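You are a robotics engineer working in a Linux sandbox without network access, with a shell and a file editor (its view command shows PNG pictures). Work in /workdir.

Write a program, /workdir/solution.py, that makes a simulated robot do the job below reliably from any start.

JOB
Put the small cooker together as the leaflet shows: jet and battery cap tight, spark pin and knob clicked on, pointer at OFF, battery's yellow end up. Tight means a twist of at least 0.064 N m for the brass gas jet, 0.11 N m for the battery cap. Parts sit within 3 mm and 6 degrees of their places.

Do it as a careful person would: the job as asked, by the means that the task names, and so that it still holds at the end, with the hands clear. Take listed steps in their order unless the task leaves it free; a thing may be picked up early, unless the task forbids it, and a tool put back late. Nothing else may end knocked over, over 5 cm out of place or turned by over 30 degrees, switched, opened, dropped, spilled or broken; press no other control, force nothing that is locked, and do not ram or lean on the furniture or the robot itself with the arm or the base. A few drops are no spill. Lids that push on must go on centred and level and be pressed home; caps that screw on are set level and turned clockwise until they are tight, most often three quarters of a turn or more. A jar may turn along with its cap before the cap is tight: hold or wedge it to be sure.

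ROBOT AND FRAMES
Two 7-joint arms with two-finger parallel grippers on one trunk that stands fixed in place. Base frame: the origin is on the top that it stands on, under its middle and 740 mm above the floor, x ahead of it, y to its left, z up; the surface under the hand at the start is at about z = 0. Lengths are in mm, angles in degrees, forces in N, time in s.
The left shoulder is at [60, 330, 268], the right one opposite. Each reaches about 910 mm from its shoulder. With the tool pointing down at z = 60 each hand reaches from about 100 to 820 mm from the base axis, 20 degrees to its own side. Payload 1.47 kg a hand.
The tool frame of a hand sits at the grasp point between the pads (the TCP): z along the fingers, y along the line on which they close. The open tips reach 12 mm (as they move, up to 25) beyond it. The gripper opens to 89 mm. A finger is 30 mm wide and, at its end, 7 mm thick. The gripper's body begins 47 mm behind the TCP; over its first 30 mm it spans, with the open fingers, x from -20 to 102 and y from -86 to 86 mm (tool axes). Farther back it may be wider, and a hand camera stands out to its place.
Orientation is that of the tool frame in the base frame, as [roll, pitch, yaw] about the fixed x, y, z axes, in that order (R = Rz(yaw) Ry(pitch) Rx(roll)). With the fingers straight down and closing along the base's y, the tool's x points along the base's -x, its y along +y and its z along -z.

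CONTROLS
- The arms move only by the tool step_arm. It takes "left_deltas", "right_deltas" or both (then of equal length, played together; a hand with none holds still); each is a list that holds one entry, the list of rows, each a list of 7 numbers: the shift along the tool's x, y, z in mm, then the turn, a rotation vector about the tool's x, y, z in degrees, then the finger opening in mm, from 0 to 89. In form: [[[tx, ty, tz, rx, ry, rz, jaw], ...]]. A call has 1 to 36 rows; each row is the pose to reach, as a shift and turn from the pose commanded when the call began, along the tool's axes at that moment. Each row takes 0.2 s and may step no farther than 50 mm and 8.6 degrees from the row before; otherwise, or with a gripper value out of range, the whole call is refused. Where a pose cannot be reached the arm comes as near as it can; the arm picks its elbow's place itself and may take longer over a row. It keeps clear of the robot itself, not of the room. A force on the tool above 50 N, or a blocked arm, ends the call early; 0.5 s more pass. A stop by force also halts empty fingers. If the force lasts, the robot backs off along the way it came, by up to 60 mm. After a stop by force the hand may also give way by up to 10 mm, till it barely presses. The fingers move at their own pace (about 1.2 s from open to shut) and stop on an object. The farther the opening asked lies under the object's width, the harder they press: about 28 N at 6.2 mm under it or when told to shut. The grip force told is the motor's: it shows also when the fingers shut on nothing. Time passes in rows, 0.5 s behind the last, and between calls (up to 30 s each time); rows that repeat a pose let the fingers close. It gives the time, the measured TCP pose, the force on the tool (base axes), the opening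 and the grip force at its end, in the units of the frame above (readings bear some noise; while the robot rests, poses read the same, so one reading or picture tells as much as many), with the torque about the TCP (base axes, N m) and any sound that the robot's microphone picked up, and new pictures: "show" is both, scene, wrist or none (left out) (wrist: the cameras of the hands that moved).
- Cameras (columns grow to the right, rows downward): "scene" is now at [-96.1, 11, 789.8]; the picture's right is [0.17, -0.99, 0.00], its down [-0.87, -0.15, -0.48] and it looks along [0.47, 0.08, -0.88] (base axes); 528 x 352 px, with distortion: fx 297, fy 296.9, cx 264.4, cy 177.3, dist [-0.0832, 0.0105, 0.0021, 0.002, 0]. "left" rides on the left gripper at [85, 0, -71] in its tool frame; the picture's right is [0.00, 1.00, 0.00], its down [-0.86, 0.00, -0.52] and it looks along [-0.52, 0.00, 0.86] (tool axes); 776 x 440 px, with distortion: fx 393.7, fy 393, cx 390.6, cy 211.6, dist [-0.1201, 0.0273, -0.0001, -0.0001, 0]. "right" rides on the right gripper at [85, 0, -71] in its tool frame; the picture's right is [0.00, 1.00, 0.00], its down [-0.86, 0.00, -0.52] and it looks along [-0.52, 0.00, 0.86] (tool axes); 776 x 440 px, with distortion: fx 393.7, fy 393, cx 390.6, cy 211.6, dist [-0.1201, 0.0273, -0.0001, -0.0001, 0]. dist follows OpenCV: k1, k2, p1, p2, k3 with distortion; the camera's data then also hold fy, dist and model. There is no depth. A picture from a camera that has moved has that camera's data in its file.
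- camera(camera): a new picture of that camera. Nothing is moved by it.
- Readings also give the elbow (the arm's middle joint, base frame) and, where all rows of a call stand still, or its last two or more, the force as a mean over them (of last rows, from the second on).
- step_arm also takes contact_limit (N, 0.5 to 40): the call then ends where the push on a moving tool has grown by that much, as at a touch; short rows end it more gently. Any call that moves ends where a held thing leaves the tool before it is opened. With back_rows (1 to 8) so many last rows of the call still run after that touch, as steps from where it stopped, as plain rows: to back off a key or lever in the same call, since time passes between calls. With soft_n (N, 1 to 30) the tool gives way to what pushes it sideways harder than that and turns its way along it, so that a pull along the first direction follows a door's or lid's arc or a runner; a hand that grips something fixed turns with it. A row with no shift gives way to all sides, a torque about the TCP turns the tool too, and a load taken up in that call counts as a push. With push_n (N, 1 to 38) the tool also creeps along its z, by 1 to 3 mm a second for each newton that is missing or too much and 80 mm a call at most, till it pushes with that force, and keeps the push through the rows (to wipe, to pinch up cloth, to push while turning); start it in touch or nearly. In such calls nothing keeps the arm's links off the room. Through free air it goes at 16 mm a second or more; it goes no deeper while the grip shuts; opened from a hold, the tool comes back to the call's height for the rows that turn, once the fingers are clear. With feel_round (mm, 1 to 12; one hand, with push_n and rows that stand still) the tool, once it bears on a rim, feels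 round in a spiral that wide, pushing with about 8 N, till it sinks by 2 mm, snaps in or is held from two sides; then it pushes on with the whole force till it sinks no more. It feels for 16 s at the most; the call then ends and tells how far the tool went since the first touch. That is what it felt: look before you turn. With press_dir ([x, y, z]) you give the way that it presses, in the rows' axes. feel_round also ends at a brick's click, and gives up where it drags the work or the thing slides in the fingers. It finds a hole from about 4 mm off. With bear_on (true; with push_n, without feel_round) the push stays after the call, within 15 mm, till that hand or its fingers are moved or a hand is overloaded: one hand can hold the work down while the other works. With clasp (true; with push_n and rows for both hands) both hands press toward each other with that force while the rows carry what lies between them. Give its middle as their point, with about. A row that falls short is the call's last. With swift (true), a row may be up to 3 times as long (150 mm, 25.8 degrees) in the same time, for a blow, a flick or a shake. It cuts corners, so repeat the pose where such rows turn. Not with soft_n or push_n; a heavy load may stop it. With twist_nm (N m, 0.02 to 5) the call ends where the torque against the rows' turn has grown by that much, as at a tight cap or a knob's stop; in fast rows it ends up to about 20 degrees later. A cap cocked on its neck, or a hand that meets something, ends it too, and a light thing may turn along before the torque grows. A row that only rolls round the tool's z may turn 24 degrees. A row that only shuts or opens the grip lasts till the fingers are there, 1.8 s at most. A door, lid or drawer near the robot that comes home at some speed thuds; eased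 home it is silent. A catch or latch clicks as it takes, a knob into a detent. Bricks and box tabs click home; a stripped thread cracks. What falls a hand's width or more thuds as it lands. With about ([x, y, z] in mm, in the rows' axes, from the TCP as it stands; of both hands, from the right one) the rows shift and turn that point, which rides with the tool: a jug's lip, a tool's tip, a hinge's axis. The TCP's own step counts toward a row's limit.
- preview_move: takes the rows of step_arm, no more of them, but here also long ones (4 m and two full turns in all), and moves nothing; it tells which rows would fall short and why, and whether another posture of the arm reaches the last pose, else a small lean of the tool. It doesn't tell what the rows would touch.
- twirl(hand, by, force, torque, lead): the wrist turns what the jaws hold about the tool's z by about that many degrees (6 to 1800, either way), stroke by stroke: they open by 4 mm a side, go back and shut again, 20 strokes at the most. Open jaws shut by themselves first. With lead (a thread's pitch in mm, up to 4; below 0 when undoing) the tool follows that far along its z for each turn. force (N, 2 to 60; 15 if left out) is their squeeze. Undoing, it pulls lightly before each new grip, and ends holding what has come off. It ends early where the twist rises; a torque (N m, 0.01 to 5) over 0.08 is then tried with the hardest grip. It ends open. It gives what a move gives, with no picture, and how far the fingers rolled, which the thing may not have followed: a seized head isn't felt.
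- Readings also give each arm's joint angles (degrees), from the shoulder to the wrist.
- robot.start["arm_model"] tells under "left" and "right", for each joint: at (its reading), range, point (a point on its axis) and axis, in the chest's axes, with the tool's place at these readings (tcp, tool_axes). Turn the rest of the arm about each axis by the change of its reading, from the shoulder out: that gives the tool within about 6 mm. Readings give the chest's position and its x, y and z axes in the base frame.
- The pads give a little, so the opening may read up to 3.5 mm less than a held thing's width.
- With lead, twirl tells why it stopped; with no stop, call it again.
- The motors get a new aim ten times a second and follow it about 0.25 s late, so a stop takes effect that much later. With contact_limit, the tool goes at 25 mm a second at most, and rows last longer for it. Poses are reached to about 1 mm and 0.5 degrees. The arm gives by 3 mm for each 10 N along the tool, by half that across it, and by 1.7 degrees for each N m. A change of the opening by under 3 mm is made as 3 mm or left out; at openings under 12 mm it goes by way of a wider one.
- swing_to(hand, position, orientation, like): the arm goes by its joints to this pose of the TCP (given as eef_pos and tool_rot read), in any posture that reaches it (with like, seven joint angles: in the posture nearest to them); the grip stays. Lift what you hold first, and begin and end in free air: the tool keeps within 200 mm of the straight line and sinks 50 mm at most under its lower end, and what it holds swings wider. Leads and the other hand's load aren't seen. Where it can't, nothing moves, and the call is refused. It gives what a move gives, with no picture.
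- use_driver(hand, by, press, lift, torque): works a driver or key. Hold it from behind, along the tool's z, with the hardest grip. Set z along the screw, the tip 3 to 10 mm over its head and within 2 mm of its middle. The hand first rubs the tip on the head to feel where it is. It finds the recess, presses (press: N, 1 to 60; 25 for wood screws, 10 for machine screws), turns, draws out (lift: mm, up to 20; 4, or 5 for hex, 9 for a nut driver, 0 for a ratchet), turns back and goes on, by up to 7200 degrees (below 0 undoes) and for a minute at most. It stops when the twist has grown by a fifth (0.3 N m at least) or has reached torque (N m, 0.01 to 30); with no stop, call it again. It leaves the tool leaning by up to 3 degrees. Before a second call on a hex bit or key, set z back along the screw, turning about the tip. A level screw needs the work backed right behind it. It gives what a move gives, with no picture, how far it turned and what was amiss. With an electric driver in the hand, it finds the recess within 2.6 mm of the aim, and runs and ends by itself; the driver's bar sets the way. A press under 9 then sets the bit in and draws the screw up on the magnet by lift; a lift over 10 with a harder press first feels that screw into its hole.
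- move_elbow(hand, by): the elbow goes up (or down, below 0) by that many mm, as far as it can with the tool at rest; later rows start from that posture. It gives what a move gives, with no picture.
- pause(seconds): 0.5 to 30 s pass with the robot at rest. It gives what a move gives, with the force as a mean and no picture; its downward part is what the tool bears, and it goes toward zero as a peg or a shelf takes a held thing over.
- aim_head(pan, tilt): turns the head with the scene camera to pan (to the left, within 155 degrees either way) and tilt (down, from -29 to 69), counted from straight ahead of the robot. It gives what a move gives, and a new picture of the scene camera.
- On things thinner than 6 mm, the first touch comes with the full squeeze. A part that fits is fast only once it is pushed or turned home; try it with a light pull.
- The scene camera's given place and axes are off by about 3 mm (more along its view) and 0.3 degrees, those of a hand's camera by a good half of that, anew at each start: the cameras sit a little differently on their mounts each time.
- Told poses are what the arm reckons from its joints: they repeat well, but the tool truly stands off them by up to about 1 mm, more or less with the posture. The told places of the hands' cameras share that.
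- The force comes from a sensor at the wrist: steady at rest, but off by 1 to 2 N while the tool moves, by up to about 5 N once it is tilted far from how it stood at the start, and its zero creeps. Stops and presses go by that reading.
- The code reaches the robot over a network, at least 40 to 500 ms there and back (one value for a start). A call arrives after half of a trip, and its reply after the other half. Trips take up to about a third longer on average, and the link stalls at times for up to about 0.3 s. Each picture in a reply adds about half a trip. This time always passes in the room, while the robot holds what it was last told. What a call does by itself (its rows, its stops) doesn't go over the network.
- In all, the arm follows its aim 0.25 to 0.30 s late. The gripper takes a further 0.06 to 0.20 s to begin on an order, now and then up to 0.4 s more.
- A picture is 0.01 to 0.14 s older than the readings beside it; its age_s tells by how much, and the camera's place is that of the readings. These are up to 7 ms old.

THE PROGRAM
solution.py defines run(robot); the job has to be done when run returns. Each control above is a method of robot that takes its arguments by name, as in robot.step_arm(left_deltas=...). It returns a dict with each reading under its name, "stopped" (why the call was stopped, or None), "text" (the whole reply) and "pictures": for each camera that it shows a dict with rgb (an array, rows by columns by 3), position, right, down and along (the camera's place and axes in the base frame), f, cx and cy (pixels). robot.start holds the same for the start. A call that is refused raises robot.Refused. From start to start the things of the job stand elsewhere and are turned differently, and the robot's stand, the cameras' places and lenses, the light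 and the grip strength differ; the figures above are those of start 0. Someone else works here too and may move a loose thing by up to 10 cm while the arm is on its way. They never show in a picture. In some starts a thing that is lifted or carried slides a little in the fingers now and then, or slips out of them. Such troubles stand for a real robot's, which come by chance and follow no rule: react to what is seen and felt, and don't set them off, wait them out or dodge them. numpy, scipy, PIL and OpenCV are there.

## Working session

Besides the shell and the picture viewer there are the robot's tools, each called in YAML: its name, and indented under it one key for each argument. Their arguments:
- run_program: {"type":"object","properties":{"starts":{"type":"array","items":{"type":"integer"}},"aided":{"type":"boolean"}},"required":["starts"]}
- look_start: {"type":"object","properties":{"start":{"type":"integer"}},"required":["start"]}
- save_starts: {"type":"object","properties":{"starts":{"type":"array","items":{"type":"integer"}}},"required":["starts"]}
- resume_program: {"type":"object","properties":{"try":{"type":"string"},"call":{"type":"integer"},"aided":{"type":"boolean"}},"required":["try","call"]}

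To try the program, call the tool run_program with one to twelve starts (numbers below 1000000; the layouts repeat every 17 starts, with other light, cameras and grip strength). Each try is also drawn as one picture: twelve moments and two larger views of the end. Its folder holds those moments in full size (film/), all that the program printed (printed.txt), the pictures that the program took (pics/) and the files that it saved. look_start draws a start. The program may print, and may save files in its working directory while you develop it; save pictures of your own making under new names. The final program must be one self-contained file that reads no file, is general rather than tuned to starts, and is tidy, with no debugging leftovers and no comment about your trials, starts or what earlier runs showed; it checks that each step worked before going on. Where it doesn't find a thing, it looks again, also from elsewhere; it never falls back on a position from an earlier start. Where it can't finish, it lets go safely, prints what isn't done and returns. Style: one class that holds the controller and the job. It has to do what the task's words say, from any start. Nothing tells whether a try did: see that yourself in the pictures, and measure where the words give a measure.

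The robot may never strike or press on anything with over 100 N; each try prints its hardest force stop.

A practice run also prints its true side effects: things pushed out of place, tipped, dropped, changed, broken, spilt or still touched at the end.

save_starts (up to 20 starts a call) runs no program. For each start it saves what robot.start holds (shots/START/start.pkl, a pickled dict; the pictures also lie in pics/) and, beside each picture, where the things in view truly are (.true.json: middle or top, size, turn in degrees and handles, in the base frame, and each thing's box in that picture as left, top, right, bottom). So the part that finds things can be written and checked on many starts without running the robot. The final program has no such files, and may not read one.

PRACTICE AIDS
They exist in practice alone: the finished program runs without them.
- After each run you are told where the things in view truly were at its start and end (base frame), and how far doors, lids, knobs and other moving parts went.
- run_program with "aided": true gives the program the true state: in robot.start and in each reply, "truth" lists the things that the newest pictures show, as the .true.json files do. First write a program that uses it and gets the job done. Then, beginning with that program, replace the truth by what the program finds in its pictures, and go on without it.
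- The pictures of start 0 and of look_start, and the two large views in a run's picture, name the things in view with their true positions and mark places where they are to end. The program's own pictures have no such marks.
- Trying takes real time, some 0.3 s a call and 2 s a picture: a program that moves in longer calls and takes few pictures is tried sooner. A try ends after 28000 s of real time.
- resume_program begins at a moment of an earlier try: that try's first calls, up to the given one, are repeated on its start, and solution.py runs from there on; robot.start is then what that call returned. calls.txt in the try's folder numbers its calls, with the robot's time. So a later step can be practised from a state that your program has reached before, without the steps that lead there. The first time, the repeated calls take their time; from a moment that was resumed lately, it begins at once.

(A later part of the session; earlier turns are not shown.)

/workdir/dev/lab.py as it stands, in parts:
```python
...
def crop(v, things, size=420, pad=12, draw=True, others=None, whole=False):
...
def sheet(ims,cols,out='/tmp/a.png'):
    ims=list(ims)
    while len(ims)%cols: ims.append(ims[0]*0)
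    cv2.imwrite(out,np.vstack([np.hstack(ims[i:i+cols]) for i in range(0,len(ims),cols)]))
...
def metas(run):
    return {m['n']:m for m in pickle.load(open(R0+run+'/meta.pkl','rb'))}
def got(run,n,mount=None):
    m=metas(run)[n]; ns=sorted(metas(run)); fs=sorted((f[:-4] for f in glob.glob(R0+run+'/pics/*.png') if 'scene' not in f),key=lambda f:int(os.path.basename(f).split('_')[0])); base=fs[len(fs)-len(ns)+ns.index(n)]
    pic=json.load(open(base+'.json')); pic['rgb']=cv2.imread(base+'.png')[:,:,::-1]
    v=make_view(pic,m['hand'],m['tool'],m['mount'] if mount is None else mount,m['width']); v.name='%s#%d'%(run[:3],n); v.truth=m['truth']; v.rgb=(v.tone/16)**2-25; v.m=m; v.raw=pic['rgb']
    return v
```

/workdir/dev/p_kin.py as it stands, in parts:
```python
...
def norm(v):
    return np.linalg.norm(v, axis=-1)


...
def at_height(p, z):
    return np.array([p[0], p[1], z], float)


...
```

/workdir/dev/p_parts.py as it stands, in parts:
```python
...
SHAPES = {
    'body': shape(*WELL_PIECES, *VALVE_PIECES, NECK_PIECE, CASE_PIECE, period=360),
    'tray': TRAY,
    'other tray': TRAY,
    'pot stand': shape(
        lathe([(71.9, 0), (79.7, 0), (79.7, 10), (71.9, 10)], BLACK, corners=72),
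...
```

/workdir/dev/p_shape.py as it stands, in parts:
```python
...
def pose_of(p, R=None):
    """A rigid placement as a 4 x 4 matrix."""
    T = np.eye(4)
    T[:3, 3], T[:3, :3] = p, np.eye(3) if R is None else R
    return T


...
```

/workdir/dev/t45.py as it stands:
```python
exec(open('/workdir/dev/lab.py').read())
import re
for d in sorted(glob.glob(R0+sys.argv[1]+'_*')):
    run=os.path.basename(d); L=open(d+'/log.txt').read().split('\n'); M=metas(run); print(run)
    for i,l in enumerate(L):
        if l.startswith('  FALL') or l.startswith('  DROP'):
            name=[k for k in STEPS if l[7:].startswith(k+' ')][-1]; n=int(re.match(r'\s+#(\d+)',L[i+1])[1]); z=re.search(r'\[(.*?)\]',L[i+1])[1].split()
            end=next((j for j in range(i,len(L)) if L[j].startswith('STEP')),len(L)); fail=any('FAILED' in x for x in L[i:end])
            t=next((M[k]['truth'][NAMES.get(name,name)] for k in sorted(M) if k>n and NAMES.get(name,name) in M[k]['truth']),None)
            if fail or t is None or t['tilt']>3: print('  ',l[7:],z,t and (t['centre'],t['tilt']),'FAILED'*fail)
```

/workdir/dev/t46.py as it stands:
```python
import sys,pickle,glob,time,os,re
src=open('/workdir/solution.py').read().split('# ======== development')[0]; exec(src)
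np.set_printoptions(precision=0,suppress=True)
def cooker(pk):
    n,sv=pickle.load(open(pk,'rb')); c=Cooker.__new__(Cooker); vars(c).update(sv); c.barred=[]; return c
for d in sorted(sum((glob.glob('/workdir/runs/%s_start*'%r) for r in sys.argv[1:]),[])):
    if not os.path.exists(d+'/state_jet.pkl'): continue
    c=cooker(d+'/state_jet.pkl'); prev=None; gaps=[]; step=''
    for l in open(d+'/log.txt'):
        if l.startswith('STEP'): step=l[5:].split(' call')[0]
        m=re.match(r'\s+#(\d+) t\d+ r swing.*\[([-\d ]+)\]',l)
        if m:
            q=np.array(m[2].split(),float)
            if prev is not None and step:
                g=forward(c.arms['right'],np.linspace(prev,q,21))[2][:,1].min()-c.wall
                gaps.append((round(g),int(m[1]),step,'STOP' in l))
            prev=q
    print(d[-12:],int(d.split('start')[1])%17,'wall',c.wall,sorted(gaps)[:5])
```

run_program:
  starts: [238,240,242,244,247,250]
  aided: true

```text
start 238: the program ran to its end; ended at 1731 s after 833 calls; force stops 0; side effects: pressed on wallx- with the arm or base; picture: runs/049_start238/film.png
truly, at the start (base frame, mm): small cooker body middle [281.0, 83.0, 45.0], turned -87.0 degrees; burner cup middle [224.0, 508.0, 25.0], turned -26.0 degrees; drip ring middle [380.0, -249.0, 10.0], turned -102.0 degrees; brass flame ring middle [222.0, 401.0, 14.0], turned 79.0 degrees; burner crown middle [238.0, 327.0, 13.0], turned -92.0 degrees; round pot stand middle [386.0, 403.0, 29.0], turned -92.0 degrees; knob collar middle [223.0, -148.0, 9.0], turned -176.0 degrees; ignition battery middle [400.0, -371.0, 29.0], turned -102.0 degrees; brass gas jet middle [263.0, -341.0, 14.0], turned 78.0 degrees; spark pin middle [332.0, -356.0, 26.0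], turned 78.0 degrees; flame knob middle [235.0, -258.0, 18.0], turned -52.0 degrees; battery cap middle [200.0, -328.0, 17.0], turned 78.0 degrees; leaflet middle [621.0, 71.0, 133.0], turned -87.0 degrees; fittings tray middle [320.0, -267.0, 9.0], turned -102.0 degrees; burner tray middle [341.0, 405.0, 7.0], turned -92.0 degrees
truly, at the end (base frame, mm): small cooker body middle [281.0, 82.0, 45.0], turned -87.0 degrees; burner cup middle [279.0, 140.0, 71.0], turned -58.0 degrees; drip ring middle [278.0, 140.0, 76.0], turned -27.0 degrees; brass flame ring middle [279.0, 140.0, 94.0], turned 2.0 degrees; burner crown middle [279.0, 139.0, 105.0], turned 149.0 degrees; round pot stand middle [386.0, 403.0, 29.0], turned -92.0 degrees; knob collar middle [223.0, -148.0, 9.0], turned -176.0 degrees; ignition battery middle [513.0, -388.0, 7.0], turned -65.0 degrees; spark pin middle [332.0, -356.0, 26.0], turned 78.0 degrees; flame knob middle [235.0, -258.0, 18.0], turned -52.0 degrees; battery cap middle [340.0, 3.0, 83.0], turned -23.0 degrees; burner tray middle [341.0, 405.0, 7.0], turned -92.0 degrees; fittings tray middle [320.0, -267.0, 9.0], turned -102.0 degrees
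jet tries 2 felt 0
burner cup tries 3 felt 0
wayup flame ring True 180
flame ring tries 6 felt 0
wayup crown True 180
crown tries 4 felt 0
FAILED the battery is not to be found
wayup battery cap True 180
battery cap tries 4 felt 0
done 7 calls 833 elbow gap 102 fold 179 real 2312

start 240: the program ran to its end; ended at 2143 s after 1134 calls; force stops 0; side effects: none; picture: runs/049_start240/film.png
truly, at the start (base frame, mm): small cooker body middle [303.0, 30.0, 45.0], turned -12.0 degrees; burner cup middle [146.0, 473.0, 21.0], turned 136.0 degrees; drip ring middle [408.0, -260.0, 10.0], turned -90.0 degrees; brass flame ring middle [235.0, 361.0, 14.0], turned -80.0 degrees; burner crown middle [247.0, 288.0, 13.0], turned -80.0 degrees; round pot stand middle [376.0, 393.0, 29.0], turned -80.0 degrees; knob collar middle [232.0, -213.0, 9.0], turned 165.0 degrees; ignition battery middle [453.0, -375.0, 29.0], turned -90.0 degrees; brass gas jet middle [313.0, -375.0, 14.0], turned 90.0 degrees; spark pin middle [383.0, -375.0, 26.0], turned 90.0 degrees; flame knob middle [238.0, -297.0, 18.0], turned -106.0 degrees; battery cap middle [248.0, -375.0, 17.0], turned 90.0 degrees; fittings tray middle [353.0, -290.0, 9.0], turned -90.0 degrees; leaflet middle [627.0, 60.0, 133.0], turned -91.0 degrees
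truly, at the end (base frame, mm): small cooker body middle [303.0, 30.0, 45.0], turned -12.0 degrees; burner cup middle [247.0, 42.0, 71.0], turned 62.0 degrees; drip ring middle [247.0, 42.0, 76.0], turned -13.0 degrees; brass flame ring middle [247.0, 41.0, 94.0], turned 174.0 degrees; burner crown middle [246.0, 41.0, 105.0], turned 85.0 degrees; round pot stand middle [376.0, 393.0, 29.0], turned -80.0 degrees; knob collar middle [235.0, -201.0, 9.0], turned 167.0 degrees; ignition battery middle [319.0, -238.0, 11.0], turned -46.0 degrees; brass gas jet middle [401.0, -372.0, 11.0], turned -23.0 degrees; spark pin middle [392.0, -356.0, 26.0], turned 92.0 degrees; flame knob middle [244.0, -284.0, 18.0], turned -104.0 degrees; battery cap middle [318.0, -240.0, 30.0], turned -104.0 degrees; burner tray middle [332.0, 386.0, 7.0], turned -80.0 degrees; fittings tray middle [359.0, -272.0, 9.0], turned -88.0 degrees
FAILED the jet would not go into its place
jet tries 9 felt 0
burner cup tries 3 felt 0
drip ring tries 2 felt 0
wayup flame ring True 180
flame ring tries 4 felt 0
wayup crown True 180
crown tries 4 felt 0
FAILED the battery would not go into its place
battery tries 10 felt 0
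FAILED the battery cap is not to be found
battery cap tries 2 felt 0
done 7 calls 1134 elbow gap 147 fold 178 real 2626

start 242: the program ran to its end; ended at 1644 s after 803 calls; force stops 0; side effects: pressed on wallx- with the arm or base; picture: runs/049_start242/film.png
truly, at the start (base frame, mm): small cooker body middle [320.0, 66.0, 45.0], turned -93.0 degrees; drip ring middle [408.0, -210.0, 10.0], turned -90.0 degrees; brass flame ring middle [255.0, 412.0, 14.0], turned 26.0 degrees; burner crown middle [253.0, 308.0, 13.0], turned -90.0 degrees; round pot stand middle [398.0, 390.0, 29.0], turned -90.0 degrees; knob collar middle [289.0, -166.0, 9.0], turned -113.0 degrees; ignition battery middle [453.0, -325.0, 29.0], turned -90.0 degrees; brass gas jet middle [313.0, -325.0, 14.0], turned 90.0 degrees; spark pin middle [383.0, -325.0, 26.0], turned 90.0 degrees; flame knob middle [268.0, -250.0, 18.0], turned -40.0 degrees; battery cap middle [248.0, -325.0, 17.0], turned 90.0 degrees; leaflet middle [621.0, 118.0, 133.0], turned -91.0 degrees; burner tray middle [353.0, 390.0, 7.0], turned -90.0 degrees; fittings tray middle [353.0, -240.0, 9.0], turned -90.0 degrees
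truly, at the end (base frame, mm): small cooker body middle [320.0, 66.0, 45.0], turned -93.0 degrees; burner cup middle [322.0, 124.0, 71.0], turned 42.0 degrees; drip ring middle [322.0, 123.0, 76.0], turned -60.0 degrees; brass flame ring middle [323.0, 124.0, 94.0], turned 42.0 degrees; burner crown middle [322.0, 123.0, 105.0], turned -30.0 degrees; round pot stand middle [398.0, 390.0, 29.0], turned -90.0 degrees; knob collar middle [289.0, -166.0, 9.0], turned -113.0 degrees; ignition battery middle [371.0, -19.0, 65.0], turned -112.0 degrees; spark pin middle [383.0, -325.0, 26.0], turned 90.0 degrees; flame knob middle [268.0, -250.0, 18.0], turned -40.0 degrees; battery cap middle [371.0, -19.0, 83.0], turned -160.0 degrees; burner tray middle [353.0, 390.0, 7.0], turned -90.0 degrees; fittings tray middle [353.0, -240.0, 9.0], turned -90.0 degrees; leaflet middle [621.0, 118.0, 133.0], turned -91.0 degrees
jet tries 2 felt 0
burner cup tries 4 felt 0
wayup flame ring True 180
flame ring tries 5 felt 0
wayup crown True 180
crown tries 4 felt 0
battery tries 3 felt 0
wayup battery cap True 180
battery cap tries 4 felt 0
done 7 calls 803 elbow gap 101 fold 178 real 1996

start 244: the program ran to its end; ended at 1792 s after 809 calls; force stops 0; side effects: none; picture: runs/049_start244/film.png
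truly, at the start (base frame, mm): small cooker body middle [262.0, 134.0, 45.0], turned -170.0 degrees; drip ring middle [408.0, -110.0, 10.0], turned -90.0 degrees; brass flame ring middle [253.0, 482.0, 14.0], turned -90.0 degrees; burner crown middle [253.0, 408.0, 13.0], turned -90.0 degrees; round pot stand middle [398.0, 490.0, 29.0], turned -90.0 degrees; knob collar middle [242.0, -74.0, 9.0], turned -1.0 degrees; ignition battery middle [453.0, -225.0, 29.0], turned -90.0 degrees; brass gas jet middle [313.0, -225.0, 14.0], turned 90.0 degrees; spark pin middle [383.0, -225.0, 26.0], turned 90.0 degrees; flame knob middle [283.0, -152.0, 18.0], turned 39.0 degrees; battery cap middle [248.0, -225.0, 17.0], turned 90.0 degrees; leaflet middle [618.0, 185.0, 133.0], turned -90.0 degrees; fittings tray middle [353.0, -140.0, 9.0], turned -90.0 degrees; burner tray middle [353.0, 490.0, 7.0], turned -90.0 degrees
truly, at the end (base frame, mm): small cooker body middle [262.0, 134.0, 45.0], turned -170.0 degrees; burner cup middle [318.0, 144.0, 71.0], turned -90.0 degrees; drip ring middle [319.0, 144.0, 76.0], turned -91.0 degrees; brass flame ring middle [318.0, 144.0, 94.0], turned -150.0 degrees; burner crown middle [319.0, 144.0, 105.0], turned -135.0 degrees; round pot stand middle [398.0, 490.0, 29.0], turned -90.0 degrees; knob collar middle [242.0, -74.0, 9.0], turned -1.0 degrees; ignition battery middle [191.0, 64.0, 65.0], turned 137.0 degrees; brass gas jet middle [382.0, -254.0, 12.0], turned 111.0 degrees; spark pin middle [383.0, -225.0, 26.0], turned 90.0 degrees; flame knob middle [283.0, -152.0, 18.0], turned 39.0 degrees; battery cap middle [191.0, 64.0, 83.0], turned -88.0 degrees; burner tray middle [353.0, 490.0, 7.0], turned -90.0 degrees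; fittings tray middle [353.0, -140.0, 9.0], turned -90.0 degrees; leaflet middle [618.0, 185.0, 133.0], turned -90.0 degrees
FAILED the jet is not to be found
burner cup tries 3 felt 0
wayup flame ring True 180
flame ring tries 4 felt 0
wayup crown True 180
crown tries 4 felt 0
battery tries 3 felt 0
wayup battery cap True 180
battery cap tries 4 felt 0
done 7 calls 809 elbow gap 129 fold 178 real 2284

start 247: the program ran to its end; ended at 1412 s after 701 calls; force stops 0; side effects: none; picture: runs/049_start247/film.png
truly, at the start (base frame, mm): small cooker body middle [307.0, 177.0, 45.0], turned -7.0 degrees; burner cup middle [62.0, 579.0, 21.0], turned -17.0 degrees; drip ring middle [387.0, -126.0, 10.0], turned -104.0 degrees; brass flame ring middle [106.0, 497.0, 10.0], turned -90.0 degrees; burner crown middle [253.0, 408.0, 13.0], turned -90.0 degrees; round pot stand middle [398.0, 490.0, 29.0], turned -90.0 degrees; knob collar middle [244.0, -54.0, 9.0], turned -149.0 degrees; ignition battery middle [402.0, -249.0, 29.0], turned -104.0 degrees; brass gas jet middle [267.0, -215.0, 14.0], turned 76.0 degrees; spark pin middle [335.0, -232.0, 26.0], turned 76.0 degrees; flame knob middle [251.0, -136.0, 18.0], turned -54.0 degrees; battery cap middle [204.0, -199.0, 17.0], turned 76.0 degrees; leaflet middle [619.0, 225.0, 133.0], turned -90.0 degrees; burner tray middle [353.0, 490.0, 7.0], turned -90.0 degrees; fittings tray middle [326.0, -142.0, 9.0], turned -104.0 degrees
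truly, at the end (base frame, mm): small cooker body middle [307.0, 177.0, 45.0], turned -7.0 degrees; burner cup middle [250.0, 184.0, 71.0], turned 54.0 degrees; drip ring middle [251.0, 184.0, 76.0], turned -164.0 degrees; brass flame ring middle [250.0, 184.0, 94.0], turned 7.0 degrees; burner crown middle [250.0, 185.0, 105.0], turned 60.0 degrees; round pot stand middle [398.0, 490.0, 29.0], turned -90.0 degrees; knob collar middle [244.0, -54.0, 9.0], turned -149.0 degrees; spark pin middle [335.0, -232.0, 26.0], turned 76.0 degrees; flame knob middle [251.0, -136.0, 18.0], turned -54.0 degrees; battery cap middle [396.0, 221.0, 83.0], turned 160.0 degrees; burner tray middle [353.0, 490.0, 7.0], turned -90.0 degrees; leaflet middle [619.0, 225.0, 133.0], turned -90.0 degrees; fittings tray middle [326.0, -142.0, 9.0], turned -104.0 degrees
jet tries 4 felt 0
burner cup tries 3 felt 0
flame ring tries 2 felt 0
wayup crown True 180
crown tries 4 felt 0
battery tries 3 felt 0
slid battery cap [-0.1 -0.1 -3.1] 0
slid battery cap [0.5 0.4 1.4] 6
battery cap tries 2 felt 0
done 7 calls 701 elbow gap 133 fold 178 real 1933

start 250: the program ran to its end; ended at 1616 s after 769 calls; force stops 0; side effects: pressed on wallx- with the arm or base; picture: runs/049_start250/film.png
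truly, at the start (base frame, mm): small cooker body middle [248.0, 85.0, 45.0], turned -171.0 degrees; drip ring middle [358.0, -210.0, 10.0], turned -90.0 degrees; brass flame ring middle [197.0, 398.0, 14.0], turned -90.0 degrees; burner crown middle [197.0, 324.0, 13.0], turned -90.0 degrees; round pot stand middle [343.0, 405.0, 29.0], turned -90.0 degrees; knob collar middle [182.0, -160.0, 9.0], turned 23.0 degrees; ignition battery middle [403.0, -325.0, 29.0], turned -90.0 degrees; brass gas jet middle [263.0, -325.0, 14.0], turned 90.0 degrees; spark pin middle [333.0, -325.0, 26.0], turned 90.0 degrees; flame knob middle [218.0, -250.0, 18.0], turned -40.0 degrees; battery cap middle [198.0, -325.0, 17.0], turned 90.0 degrees; fittings tray middle [303.0, -240.0, 9.0], turned -90.0 degrees; leaflet middle [571.0, 72.0, 133.0], turned -92.0 degrees; burner tray middle [298.0, 405.0, 7.0], turned -90.0 degrees
truly, at the end (base frame, mm): small cooker body middle [248.0, 85.0, 45.0], turned -171.0 degrees; burner cup middle [305.0, 94.0, 71.0], turned -7.0 degrees; drip ring middle [305.0, 94.0, 76.0], turned -60.0 degrees; brass flame ring middle [304.0, 94.0, 94.0], turned -60.0 degrees; burner crown middle [305.0, 94.0, 105.0], turned 164.0 degrees; round pot stand middle [343.0, 405.0, 29.0], turned -90.0 degrees; knob collar middle [182.0, -160.0, 9.0], turned 23.0 degrees; ignition battery middle [176.0, 18.0, 65.0], turned -21.0 degrees; spark pin middle [333.0, -325.0, 26.0], turned 90.0 degrees; flame knob middle [218.0, -250.0, 18.0], turned -40.0 degrees; battery cap middle [175.0, 18.0, 83.0], turned 120.0 degrees; burner tray middle [298.0, 405.0, 7.0], turned -90.0 degrees; fittings tray middle [303.0, -240.0, 9.0], turned -90.0 degrees
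jet tries 2 felt 0
burner cup tries 4 felt 0
wayup flame ring True 180
flame ring tries 4 felt 0
wayup crown True 180
crown tries 4 felt 0
battery tries 3 felt 0
wayup battery cap True 180
battery cap tries 4 felt 0
done 7 calls 769 elbow gap 101 fold 179 real 2149
```

```bash
cd /workdir/runs; for s in 238 242 250; do echo == $s $(grep table 049_start$s/log.txt); grep -n "ELBOW\|STEP\|HAND" 049_start$s/log.txt | awk '/ELBOW/{ if ($NF+0 < W+112) print; next} {print}' W=$(grep table 049_start$s/log.txt | awk '{print $2}') | sed 's/F \[.*w[0-9.]* *//' | cut -c1-170 | head -50; done; cd ../dev; python3 t46.py 049
```

```text
== 238 table -576.6021395447024 748.4064098107528 515.0482783886629
121:STEP jet call 99 real 214
139:   #111 t198 r step_ [ 259.5 -349.4   66.4] yaw168 tilt3 the measured one   [ 30 -51 -48 177 -48  55  40] ELBOW -468
140:   #112 t199 r step_ [ 259.5 -349.4   66.3] yaw168 tilt3 [ 31 -51 -48 177 -48  55  40] ELBOW -468
141:   #113 t200 r step_ [ 259.2 -349.3   96.7] yaw168 tilt3 [ 30 -58 -43 175 -42  64  39] ELBOW -475
144:   #116 t205 r step_ [ 262.2 -346.   118.4] yaw168 tilt2 [ 29 -60 -37 173 -36  67  36] ELBOW -469
198:STEP spark pin call 155 real 354
199:STEP burner cup call 155 real 354
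216:  HANDOVER burner cup left
226:  HANDED True
315:  HANDOVER burner cup right
325:  HANDED True
372:STEP drip ring call 290 real 1104
408:STEP flame ring call 312 real 1148
426:  HANDOVER flame ring left
442:  HANDED True
521:  HANDOVER flame ring right
531:  HANDED True
601:STEP crown call 458 real 1412
620:  HANDOVER crown left
636:  HANDED True
715:  HANDOVER crown right
725:  HANDED True
774:STEP collar call 593 real 1674
775:STEP knob call 593 real 1674
776:STEP battery call 593 real 1674
892:STEP battery cap call 693 real 1971
909:  HANDOVER battery cap right
918:  HANDED True
1006:  HANDOVER battery cap right
1016:  HANDED True
1068:STEP pot stand call 830 real 2309
== 242 table -576 748.4260215557996 523.7037244367629
105:STEP jet call 85 real 214
123:   #97 t189 r step_ [ 300.6 -327.8   63.6] yaw-180 tilt2 the measured one    ELBOW -475
124:   #98 t191 r step_ [ 299.7 -327.8   62.7] yaw-180 tilt2 ELBOW -475
126:   #100 t195 r step_ [ 310.  -325.2   98.3] yaw180 tilt0 the measured one    ELBOW -465
127:   #101 t196 r step_ [ 309.9 -325.2   98.1] yaw180 tilt0 ELBOW -465
128:   #102 t198 r step_ [ 309.9 -325.   118.2] yaw180 tilt0 ELBOW -471
178:STEP spark pin call 136 real 347
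179:STEP burner cup call 136 real 347
196:  HANDOVER burner cup left
205:  HANDED True
285:  HANDOVER burner cup right
295:  HANDED True
363:STEP drip ring call 279 real 902
401:STEP flame ring call 303 real 961
431:  HANDOVER flame ring left
440:  HANDED True
526:  HANDOVER flame ring right
536:  HANDED True
582:STEP crown call 440 real 1228
599:  HANDOVER crown left
610:  HANDED True
696:  HANDOVER crown right
707:  HANDED True
755:STEP collar call 574 real 1474
756:STEP knob call 574 real 1474
757:STEP battery call 574 real 1474
880:STEP battery cap call 668 real 1633
896:  HANDOVER battery cap right
905:  HANDED True
991:  HANDOVER battery cap right
1001:  HANDED True
1051:STEP pot stand call 800 real 1993
== 250 table -578 748.8870184646687 474.8610524457463
104:STEP jet call 84 real 206
123:   #97 t192 r step_ [ 264.6 -326.3   89.1] yaw-180 tilt1 [ 33 -55 -42 176 -40  59  29] ELBOW -477
124:   #98 t195 r step_ [ 271.6 -324.4   93.6] yaw180 tilt0 [ 32 -53 -39 175 -37  57  28] ELBOW -468
125:   #99 t197 r step_ [ 271.5 -324.3   93.5] yaw180 tilt0 [ 32 -53 -39 175 -37  56  28] ELBOW -468
126:   #100 t198 r step_ [ 271.3 -324.9  113.3] yaw180 tilt0 [ 32 -57 -37 174 -34  62  27] ELBOW -473
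177:STEP spark pin call 136 real 350
178:STEP burner cup call 136 real 350
195:  HANDOVER burner cup left
206:  HANDED True
287:  HANDOVER burner cup right
296:  HANDED True
356:STEP drip ring call 273 real 1112
392:STEP flame ring call 295 real 1160
410:  HANDOVER flame ring left
427:  HANDED True
507:  HANDOVER flame ring right
517:  HANDED True
564:STEP crown call 429 real 1423
582:  HANDOVER crown left
599:  HANDED True
679:  HANDOVER crown right
689:  HANDED True
736:STEP collar call 563 real 1685
737:STEP knob call 563 real 1685
738:STEP battery call 563 real 1685
841:STEP battery cap call 638 real 1816
858:  HANDOVER battery cap right
867:  HANDED True
947:  HANDOVER battery cap right
957:  HANDED True
1007:STEP pot stand call 766 real 2145
049_start238 0 wall -576.6021395447024 [(134, 101, 'jet', False), (136, 235, 'burner cup', False), (136, 239, 'burner cup', False), (166, 249, 'burner cup', False), (167, 269, 'burner cup', False)]
049_start240 2 wall -627.3076257580369 [(234, 480, 'burner cup', False), (236, 470, 'burner cup', False), (236, 1000, 'battery cap', False), (236, 1003, 'battery cap', False), (236, 1024, 'battery cap', False)]
049_start242 4 wall -576 [(195, 213, 'burner cup', False), (197, 209, 'burner cup', False), (197, 372, 'flame ring', False), (197, 375, 'flame ring', False), (197, 509, 'crown', False)]
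049_start244 6 wall -478 [(124, 381, 'flame ring', False), (124, 391, 'flame ring', False), (124, 423, 'flame ring', False), (124, 546, 'crown', False), (125, 504, 'crown', False)]
049_start247 9 wall -476 [(122, 522, 'crown', False), (123, 426, 'flame ring', False), (126, 393, 'flame ring', False), (129, 489, 'crown', False), (129, 533, 'crown', False)]
049_start250 12 wall -578 [(168, 512, 'crown', False), (168, 522, 'crown', False), (168, 540, 'crown', False), (168, 550, 'crown', False), (168, 712, 'battery cap', False)]
```

```bash
cd /workdir/dev; ./lg 49 240 jet 90; echo; ./lg 49 244 jet 50
```

```text
STEP jet call 91 real 226
 plan jet m 0.8 to [246.6 41.9 57. ] right [-0. 0. 28.] lean 0 cost 91 0.9s
 see jet 0.72 True [312.6 -374.8 4. ] yaw29.6 err [-0.4 0.2 -0. ] yaw-0.4 tt 0 [94]
 see jet 0.74 True [312.6 -374.6 4. ] yaw30.5 err [-0.4 0.4 -0. ] yaw0.5 tt 0 [94, 96]
 see jet 0.70 True [312.4 -374.3 3.9] yaw30.7 err [-0.6 0.7 -0.1] yaw0.7 tt 0 [94, 96, 98]
 grip jet True
 TOPPLE jet
 see jet 0.05 False [312.7 -374.5 4. ] yaw90.6 LYING [392.0, -393.0, 11.0] yaw -3.0 tilt 90 [110]
 look_at [392.7 -392.8 3.8] {'jet': [0.35, np.float64(0.53), np.float64(0.34), np.float64(0.32), np.float64(0.26)]}
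 see jet 0.50 True [391.8 -393. 3.7] yaw158.9 LYING [392.0, -393.0, 11.0] yaw -3.0 tilt 90 [113, 116]
 plan jet lies m 0.8 to [195.2 137.4 78.8] None 0.0s
 plan jet lies m 0.8 to [300. -220. 4.] None 0.0s
 look_at [391.8 -393. 3.7] {'jet': [0.35]}
 see jet 0.52 True [391.9 -393.2 4.4] yaw158.7 LYING [392.0, -393.0, 11.0] yaw -3.0 tilt 90 [119, 122]
 plan jet lies m 0.3 to [195.2 137.4 78.8] None 0.0s
 plan jet lies m 0.3 to [300. -220. 4.] None 0.1s
 look_at [401. -369.9 4.4] {'jet': [0.35]}
 see jet 0.28 False [408.2 -373.2 4.2] yaw-20.6 LYING [402.0, -371.0, 11.0] yaw -20.0 tilt 90 [131, 134]
 see jet 0.18 False [402.8 -375.1 4.1] yaw53.7 LYING [402.0, -371.0, 11.0] yaw -20.0 tilt 90 [131, 134]
 see jet 0.09 False [400.4 -367.4 4. ] yaw115.9 LYING [402.0, -371.0, 11.0] yaw -20.0 tilt 90 [131, 134]
 look_at [405.6 -374.7 3.9] {'jet': [np.float64(0.4), np.float64(0.34), np.float64(0.26)]}
 see jet 0.38 False [401.5 -371.3 4.2] yaw163.5 LYING [402.0, -371.0, 11.0] yaw -20.0 tilt 90 [163, 166]
 see jet 0.30 False [408.2 -373.5 4.1] yaw-20.4 LYING [402.0, -371.0, 11.0] yaw -20.0 tilt 90 [163, 166]
 see jet 0.23 False [406.9 -370.6 3.6] yaw2.0 LYING [402.0, -371.0, 11.0] yaw -20.0 tilt 90 [163, 166]
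 look_at [465.9 -351.9 4. ] {'jet': [np.float64(0.26)]}
 see jet 0.12 False [475.2 -368.9 4. ] yaw-8.7 LYING [402.0, -371.0, 11.0] yaw -20.0 tilt 90 [169, 172]
 see jet 0.05 False [475.9 -372.4 4.1] yaw-125.3 LYING [402.0, -371.0, 11.0] yaw -20.0 tilt 90 [169, 172]
 see jet 0.03 False [460. -348.5 4.4] yaw6.3 LYING [402.0, -371.0, 11.0] yaw -20.0 tilt 90 [169, 172]
 look_at [406. -373.1 4. ] {'jet': [np.float64(0.36), np.float64(0.25), np.float64(0.22)]}
 see jet 0.30 False [408.2 -373.3 4.6] yaw-22.3 LYING [402.0, -371.0, 11.0] yaw -20.0 tilt 90 [175, 178]
 see jet 0.25 False [407. -370.2 4. ] yaw2.2 LYING [402.0, -371.0, 11.0] yaw -20.0 tilt 90 [175, 178]
 see jet 0.17 False [401.9 -367.5 4.6] yaw131.8 LYING [402.0, -371.0, 11.0] yaw -20.0 tilt 90 [175, 178]
 look_at [463.2 -351.5 4. ] {'jet': [np.float64(0.46), np.float64(0.37), np.float64(0.3), np.float64(0.26)]}
 see jet 0.19 False [474.7 -338.5 4.5] yaw9.0 LYING [402.0, -371.0, 11.0] yaw -20.0 tilt 90 [193, 196]
 see jet 0.17 False [445.7 -340. 3.9] yaw-7.1 LYING [402.0, -371.0, 11.0] yaw -20.0 tilt 90 [193, 196]
 see jet 0.10 False [476. -337. 3.7] yaw57.2 LYING [402.0, -371.0, 11.0] yaw -20.0 tilt 90 [193, 196]
 look_at [401.7 -370.9 4.2] {'jet': [np.float64(0.37), np.float64(0.3), np.float64(0.26), np.float64(0.49), np.float64(0.34), np.float64(0.31)]}
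 see jet 0.47 True [401.2 -370.7 3.9] yaw160.6 LYING [402.0, -371.0, 11.0] yaw -20.0 tilt 90 [199, 202]
 plan jet lies m 0.3 to [195.2 137.4 78.8] None 0.0s
 plan jet lies m 0.3 to [300. -220. 4.] right [-14.5 0. 27. ] lean 0 cost 192 0.3s
 see jet 0.70 True [401. -370.7 4. ] yaw159.7 LYING [402.0, -371.0, 11.0] yaw -20.0 tilt 90 [205]
 see jet 0.77 True [401.2 -370.5 4. ] yaw159.4 LYING [402.0, -371.0, 11.0] yaw -20.0 tilt 90 [205, 207]
 grip jet False
 plan jet lies m 1.8 to [195.2 137.4 78.8] None 0.0s
 plan jet lies m 1.8 to [300. -220. 4.] right [-14.5 0. 27. ] lean 0 cost 197 0.5s
 see jet 0.70 True [401.3 -370.8 4. ] yaw159.2 LYING [402.0, -371.0, 11.0] yaw -20.0 tilt 90 [214]
 see jet 0.77 True [401.1 -370.5 4. ] yaw158.9 LYING [402.0, -371.0, 11.0] yaw -20.0 tilt 90 [214, 216]
 grip jet False
 plan jet lies m 3.3 to [195.2 137.4 78.8] None 0.0s
 plan jet lies m 3.3 to [300. -220. 4.] right [-14.5 0. 27. ] lean 0 cost 195 0.4s
 see jet 0.70 True [401.2 -370.5 4. ] yaw159.1 LYING [402.0, -371.0, 11.0] yaw -20.0 tilt 90 [223]
 see jet 0.79 True [401.4 -370.4 4. ] yaw159.6 LYING [402.0, -371.0, 11.0] yaw -20.0 tilt 90 [223, 225]
 grip jet False
 plan jet lies m 4.8 to [195.2 137.4 78.8] None 0.0s
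 plan jet lies m 4.8 to [300. -220. 4.] right [-14.5 0. 27. ] lean 0 cost 196 0.5s
 see jet 0.71 True [401.3 -370.3 4. ] yaw159.0 LYING [402.0, -371.0, 11.0] yaw -20.0 tilt 90 [232]
 see jet 0.79 True [401.3 -370.4 4. ] yaw159.2 LYING [402.0, -371.0, 11.0] yaw -20.0 tilt 90 [232, 234]
 grip jet False
 plan jet lies m 6.3 to [195.2 137.4 78.8] None 0.0s
 plan jet lies m 6.3 to [300. -220. 4.] right [-14.5 0. 27. ] lean 0 cost 198 0.2s
 see jet 0.73 True [401.2 -370.7 4. ] yaw159.3 LYING [402.0, -371.0, 11.0] yaw -20.0 tilt 90 [241]
 see jet 0.77 True [401. -370.6 4. ] yaw159.2 LYING [402.0, -371.0, 11.0] yaw -20.0 tilt 90 [241, 243]
 grip jet False
 plan jet lies m 7.8 to [195.2 137.4 78.8] None 0.0s
 plan jet lies m 7.8 to [300. -220. 4.] right [-14.5 0. 27. ] lean 0 cost 197 0.3s
 see jet 0.69 True [401.5 -370.9 4. ] yaw160.0 LYING [402.0, -371.0, 11.0] yaw -20.0 tilt 90 [250]
 see jet 0.77 True [401.3 -370.5 4. ] yaw159.5 LYING [402.0, -371.0, 11.0] yaw -20.0 tilt 90 [250, 252]
 grip jet False
 plan jet lies m 9.3 to [195.2 137.4 78.8] None 0.0s
 plan jet lies m 9.3 to [300. -220. 4.] right [-14.5 0. 27. ] lean 0 cost 196 0.3s
 see jet 0.69 True [401.7 -370.8 4. ] yaw159.6 LYING [402.0, -371.0, 11.0] yaw -20.0 tilt 90 [259]
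 see jet 0.77 True [401.5 -370.4 4. ] yaw159.4 LYING [402.0, -371.0, 11.0] yaw -20.0 tilt 90 [259, 261]
 grip jet False
 plan jet lies m 10.8 to [195.2 137.4 78.8] None 0.0s
 plan jet lies m 10.8 to [300. -220. 4.] None 0.0s
 look_at [401.5 -370.4 4. ] {'jet': [0.35]}
 see jet 0.30 False [408.3 -373.5 4.3] yaw-24.8 LYING [402.0, -371.0, 11.0] yaw -20.0 tilt 90 [268, 271]
 see jet 0.22 False [403.4 -374. 4.5] yaw43.9 LYING [402.0, -371.0, 11.0] yaw -20.0 tilt 90 [268, 271]
 see jet 0.20 False [402.3 -368.7 4.5] yaw138.7 LYING [402.0, -371.0, 11.0] yaw -20.0 tilt 90 [268, 271]
 look_at [405.6 -374.4 3.8] {'jet': [np.float64(0.42), np.float64(0.37), np.float64(0.27)]}
 see jet 0.36 False [401.6 -371.2 4.4] yaw163.4 LYING [402.0, -371.0, 11.0] yaw -20.0 tilt 90 [300, 303]
 see jet 0.31 False [408.2 -373.4 4.4] yaw-19.9 LYING [402.0, -371.0, 11.0] yaw -20.0 tilt 90 [300, 303]
 see jet 0.23 False [406.8 -370.5 3.7] yaw5.4 LYING [402.0, -371.0, 11.0] yaw -20.0 tilt 90 [300, 303]
 look_at [466.2 -351.1 4. ] {'jet': [np.float64(0.27)]}
 see jet 0.12 False [474.9 -368.7 4.1] yaw-9.8 LYING [402.0, -371.0, 11.0] yaw -20.0 tilt 90 [306, 309]
 see jet 0.08 False [465. -353. 4.4] yaw24.5 LYING [402.0, -371.0, 11.0] yaw -20.0 tilt 90 [306, 309]
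 look_at [401.8 -371.3 4.1] {'jet': [np.float64(0.43), np.float64(0.38), np.float64(0.21)]}
 see jet 0.37 False [402.1 -371. 4.2] yaw158.1 LYING [402.0, -371.0, 11.0] yaw -20.0 tilt 90 [312, 315]
 see jet 0.21 False [403.4 -374.8 4. ] yaw-3.2 LYING [402.0, -371.0, 11.0] yaw -20.0 tilt 90 [312, 315]
 look_at [467.2 -350.9 4.2] {'jet': [np.float64(0.38), np.float64(0.33), np.float64(0.29), np.float64(0.29), np.float64(0.27)]}

STEP jet call 85 real 221
 plan jet m 0.8 to [318.5 144. 57. ] right [-0. 0. 28.] lean 0 cost 176 1.2s
 see jet 0.77 True [313. -225.1 4. ] yaw29.8 err [-0. -0.1 -0. ] yaw-0.2 tt 0 [89]
 see jet 0.81 True [312.8 -225. 4. ] yaw29.6 err [-0.2 0. -0. ] yaw-0.4 tt 0 [89, 91]
 see jet 0.79 True [312.8 -224.9 3.9] yaw29.8 err [-0.2 0.1 -0.1] yaw-0.2 tt 0 [89, 91, 93]
 grip jet True
 TOPPLE jet
 see jet 0.05 False [313.4 -225.1 4. ] yaw89.6 LYING [382.0, -254.0, 12.0] yaw 111.0 tilt 90 [105]
 look_at [313.4 -225.1 4. ] {'jet': [0.35, np.float64(0.3), np.float64(0.25), np.float64(0.24), np.float64(0.22)]}
 look_at [380.9 -251.6 4.2] {'jet': [np.float64(0.3), np.float64(0.25), np.float64(0.24), np.float64(0.22), np.float64(0.3), np.float64(0.25), np.floa
 see jet 0.36 False [381.4 -253.1 4.5] yaw-157.5 LYING [382.0, -254.0, 12.0] yaw 111.0 tilt 90 [114, 117]
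 see jet 0.27 False [382.5 -251.4 3.7] yaw20.6 LYING [382.0, -254.0, 12.0] yaw 111.0 tilt 90 [114, 117]
 see jet 0.25 False [387.5 -249.7 4.1] yaw14.1 LYING [382.0, -254.0, 12.0] yaw 111.0 tilt 90 [114, 117]
 see jet 0.09 False [387.9 -255.5 4.2] yaw-67.2 LYING [382.0, -254.0, 12.0] yaw 111.0 tilt 90 [114, 117]
 look_at [384.7 -253.6 4.3] {'jet': [np.float64(0.25)]}
 see jet 0.24 False [382.6 -251.4 3.8] yaw21.1 LYING [382.0, -254.0, 12.0] yaw 111.0 tilt 90 [146, 149]
 see jet 0.24 False [380.5 -252.1 3.9] yaw-166.3 LYING [382.0, -254.0, 12.0] yaw 111.0 tilt 90 [146, 149]
 see jet 0.21 False [387.4 -249.9 3.7] yaw16.3 LYING [382.0, -254.0, 12.0] yaw 111.0 tilt 90 [146, 149]
 see jet 0.02 False [385. -258.3 3.9] yaw-137.1 LYING [382.0, -254.0, 12.0] yaw 111.0 tilt 90 [146, 149]
 look_at [382.9 -249.6 3.9] {'jet': [np.float64(0.29), np.float64(0.23)]}
 see jet 0.33 False [381.5 -253.3 4.7] yaw-157.5 LYING [382.0, -254.0, 12.0] yaw 111.0 tilt 90 [164, 167]
 see jet 0.26 False [383.8 -253.5 3.9] yaw18.2 LYING [382.0, -254.0, 12.0] yaw 111.0 tilt 90 [164, 167]
 see jet 0.23 False [387.6 -250. 4. ] yaw16.3 LYING [382.0, -254.0, 12.0] yaw 111.0 tilt 90 [164, 167]
 see jet 0.09 False [385.8 -257.9 3.4] yaw-143.9 LYING [382.0, -254.0, 12.0] yaw 111.0 tilt 90 [164, 167]
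 FAILED the jet is not to be found
```

```bash
cd /workdir/runs; grep -H "FAILED\|^done" 047_*/printed.txt 046_*/printed.txt | cut -c1-140; cd ../dev; python3 t45.py 047 | cut -c1-200 | head -100
```

```text
047_start204/printed.txt:done 11 calls 657 elbow gap 136 fold 178 real 1409
047_start206/printed.txt:FAILED the burner cup is not to be found
047_start206/printed.txt:FAILED the flame ring is not to be found
047_start206/printed.txt:FAILED the crown would not go into its place
047_start206/printed.txt:done 11 calls 1312 elbow gap 227 fold 178 real 2607
047_start208/printed.txt:done 0 calls 164 elbow gap 229 fold 174 real 319
047_start210/printed.txt:FAILED the spark pin is not to be found
047_start210/printed.txt:FAILED the burner cup is not to be found
047_start210/printed.txt:FAILED the drip ring is not to be found
047_start210/printed.txt:FAILED the flame ring is not to be found
047_start210/printed.txt:FAILED the crown is not to be found
047_start210/printed.txt:FAILED the battery is not to be found
047_start210/printed.txt:done 11 calls 1445 elbow gap 103 fold 179 real 2898
047_start212/printed.txt:FAILED the burner cup is not to be found
047_start212/printed.txt:FAILED the flame ring would not go into its place
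047_start212/printed.txt:FAILED the crown is not to be found
047_start212/printed.txt:done 11 calls 1307 elbow gap 155 fold 177 real 2715
047_start214/printed.txt:done 11 calls 616 elbow gap 340 fold 178 real 1176
047_start216/printed.txt:FAILED the burner cup is not to be found
047_start216/printed.txt:FAILED the flame ring would not go into its place
047_start216/printed.txt:FAILED the crown is not to be found
047_start216/printed.txt:done 11 calls 1519 elbow gap 132 fold 181 real 3130
047_start218/printed.txt:FAILED the burner cup is not to be found
047_start218/printed.txt:FAILED the flame ring is not to be found
047_start218/printed.txt:FAILED the crown is not to be found
047_start218/printed.txt:done 11 calls 936 elbow gap 132 fold 178 real 2169
046_start129/printed.txt:FAILED the flame ring is not to be found
046_start129/printed.txt:FAILED the crown is not to be found
046_start129/printed.txt:done 11 calls 758 elbow gap 295 fold 179 real 2478
046_start133/printed.txt:FAILED the spark pin is not to be found
046_start133/printed.txt:done 11 calls 697 elbow gap 135 fold 178 real 2357
046_start139/printed.txt:FAILED the spark pin would not go into its place
046_start139/printed.txt:FAILED the burner cup is not to be found
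046_start139/printed.txt:FAILED the flame ring is not to be found
046_start139/printed.txt:FAILED the crown is not to be found
046_start139/printed.txt:done 11 calls 831 elbow gap 278 fold 178 real 2973
046_start143/printed.txt:FAILED the spark pin would not go into its place
046_start143/printed.txt:FAILED the knob is not to be found
046_start143/printed.txt:FAILED the battery is not to be found
046_start143/printed.txt:FAILED the battery cap is not to be found
046_start143/printed.txt:done 11 calls 1027 elbow gap 138 fold 178 real 2988
046_start148/printed.txt:FAILED the spark pin is not to be found
046_start148/printed.txt:done 11 calls 758 elbow gap 121 fold 177 real 2489
046_start152/printed.txt:FAILED the spark pin is not to be found
046_start152/printed.txt:FAILED the burner cup is not to be found
046_start152/printed.txt:FAILED the flame ring is not to be found
046_start152/printed.txt:FAILED the crown is not to be found
046_start152/printed.txt:done 8 calls 1301 elbow gap 181 fold 179 real 3914
047_start204
   burner cup carry 7 8 ['255.9', '290.1', '189.8'] ([401.0, 291.0, 26.0], 70) 
047_start206
   burner cup lift 5 7 ['146.', '472.4', '190.3'] ([218.0, 623.0, 21.0], 180) FAILED
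   flame ring lift 4 7 ['259.5', '368.9', '174.2'] ([250.0, 365.0, 14.0], 0) FAILED
   crown lift 7 7 ['274.5', '282.5', '175.7'] ([257.0, 174.0, 9.0], 180) FAILED
047_start208
047_start210
   jet carry 5 8 ['315.9', '-5.1', '168.4'] ([344.0, -62.0, 11.0], 90) 
   spark pin lift 4 6 ['386.4', '-214.4', '175.8'] ([397.0, -199.0, 10.0], 90) FAILED
   burner cup carry 2 8 ['78.3', '462.6', '189.8'] ([137.0, 446.0, 21.0], 180) FAILED
   drip ring carry 4 8 ['318.4', '144.1', '169.6'] ([367.0, -15.0, 43.0], 29) FAILED
   flame ring carry 5 8 ['294.9', '265.8', '171.1'] ([285.0, 450.0, 14.0], 0) FAILED
   crown lift 3 7 ['254.5', '413.', '173.9'] ([248.0, 413.0, 13.0], 0) FAILED
   collar carry 2 8 ['177.6', '137.5', '166.3'] ([144.0, -26.0, 5.0], 180) 
   battery lift 3 7 ['452.9', '-225.2', '203.1'] ([473.0, -232.0, 20.0], 116) FAILED
047_start212
   jet lift 6 7 ['266.9', '-396.4', '170.9'] ([290.0, -385.0, 11.0], 90) 
   burner cup lift 2 8 ['84.', '525.2', '196.6'] ([-4.0, 420.0, 21.0], 180) FAILED
   drip ring carry 2 8 ['295.4', '-122.7', '170.'] ([360.0, -276.0, 15.0], 4) 
   flame ring lift 6 7 ['203.3', '330.6', '173.8'] ([199.0, 332.0, 14.0], 0) FAILED
   crown lift 4 7 ['199.3', '265.2', '173.7'] ([200.0, 266.0, 13.0], 0) FAILED
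047_start214
047_start216
   spark pin carry 2 8 ['324.', '-112.6', '176.4'] ([313.0, -293.0, 10.0], 91) 
   burner cup lift 4 8 ['134.9', '510.4', '197.2'] ([224.0, 459.0, 25.0], 180) FAILED
   flame ring lift 2 7 ['197.5', '397.7', '172.1'] ([197.0, 398.0, 14.0], 0) FAILED
   crown lift 4 6 ['203.2', '325.7', '173.1'] ([196.0, 332.0, 13.0], 0) FAILED
   collar lift 2 7 ['182.1', '-159.5', '164.9'] ([181.0, -158.0, 13.0], 10) 
   battery cap lift 7 7 ['255.6', '-315.1', '183.4'] ([272.0, -344.0, 21.0], 90) 
047_start218
   burner cup lift 3 7 ['85.2', '641.', '189.3'] ([173.0, 597.0, 21.0], 180) FAILED
   flame ring carry 6 8 ['166.1', '385.4', '173.8'] ([183.0, 410.0, 16.0], 19) FAILED
   crown lift 6 6 ['259.1', '412.8', '173.6'] ([254.0, 407.0, 13.0], 0) FAILED
   battery lift 4 7 ['454.4', '-240.7', '202.7'] ([408.0, -257.0, 11.0], 90) 
```

```bash
cd /workdir/dev; cat > t53.py <<'E'
from lab import *
ims=[]
for run in ('047_start210','047_start216'):
    M=metas(run); k=0
    for n,m in M.items():
        t=m['truth'].get('knob collar')
        if m['cur']=='collar' and t and norm(m['tool'][:2,3]-t['centre'][:2])<30 and m['tool'][2,3]<110 and t['centre'][2]<20:
            v=got(run,n); T=pose_of(at_height(t['centre'],t['foot_top_z'][0])); ims.append(crop(v,[(SHAPES['collar'],T)],size=300,draw=False)); print(run,n,t['tilt'],t['size'])
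sheet(ims[:8],4)
E
python3 t53.py
```

```text
047_start210 1106 0 [52.0, 52.0, 9.0]
047_start210 1108 0 [52.0, 52.0, 9.0]
047_start210 1156 180 [52.0, 52.0, 9.0]
047_start210 1158 180 [52.0, 52.0, 9.0]
047_start216 918 0 [52.0, 52.0, 9.0]
047_start216 920 0 [52.0, 52.0, 9.0]
047_start216 935 10 [52.0, 52.0, 9.0]
047_start216 938 10 [52.0, 52.0, 9.0]
047_start216 1255 10 [52.0, 52.0, 9.0]
047_start216 1258 10 [52.0, 52.0, 9.0]
```

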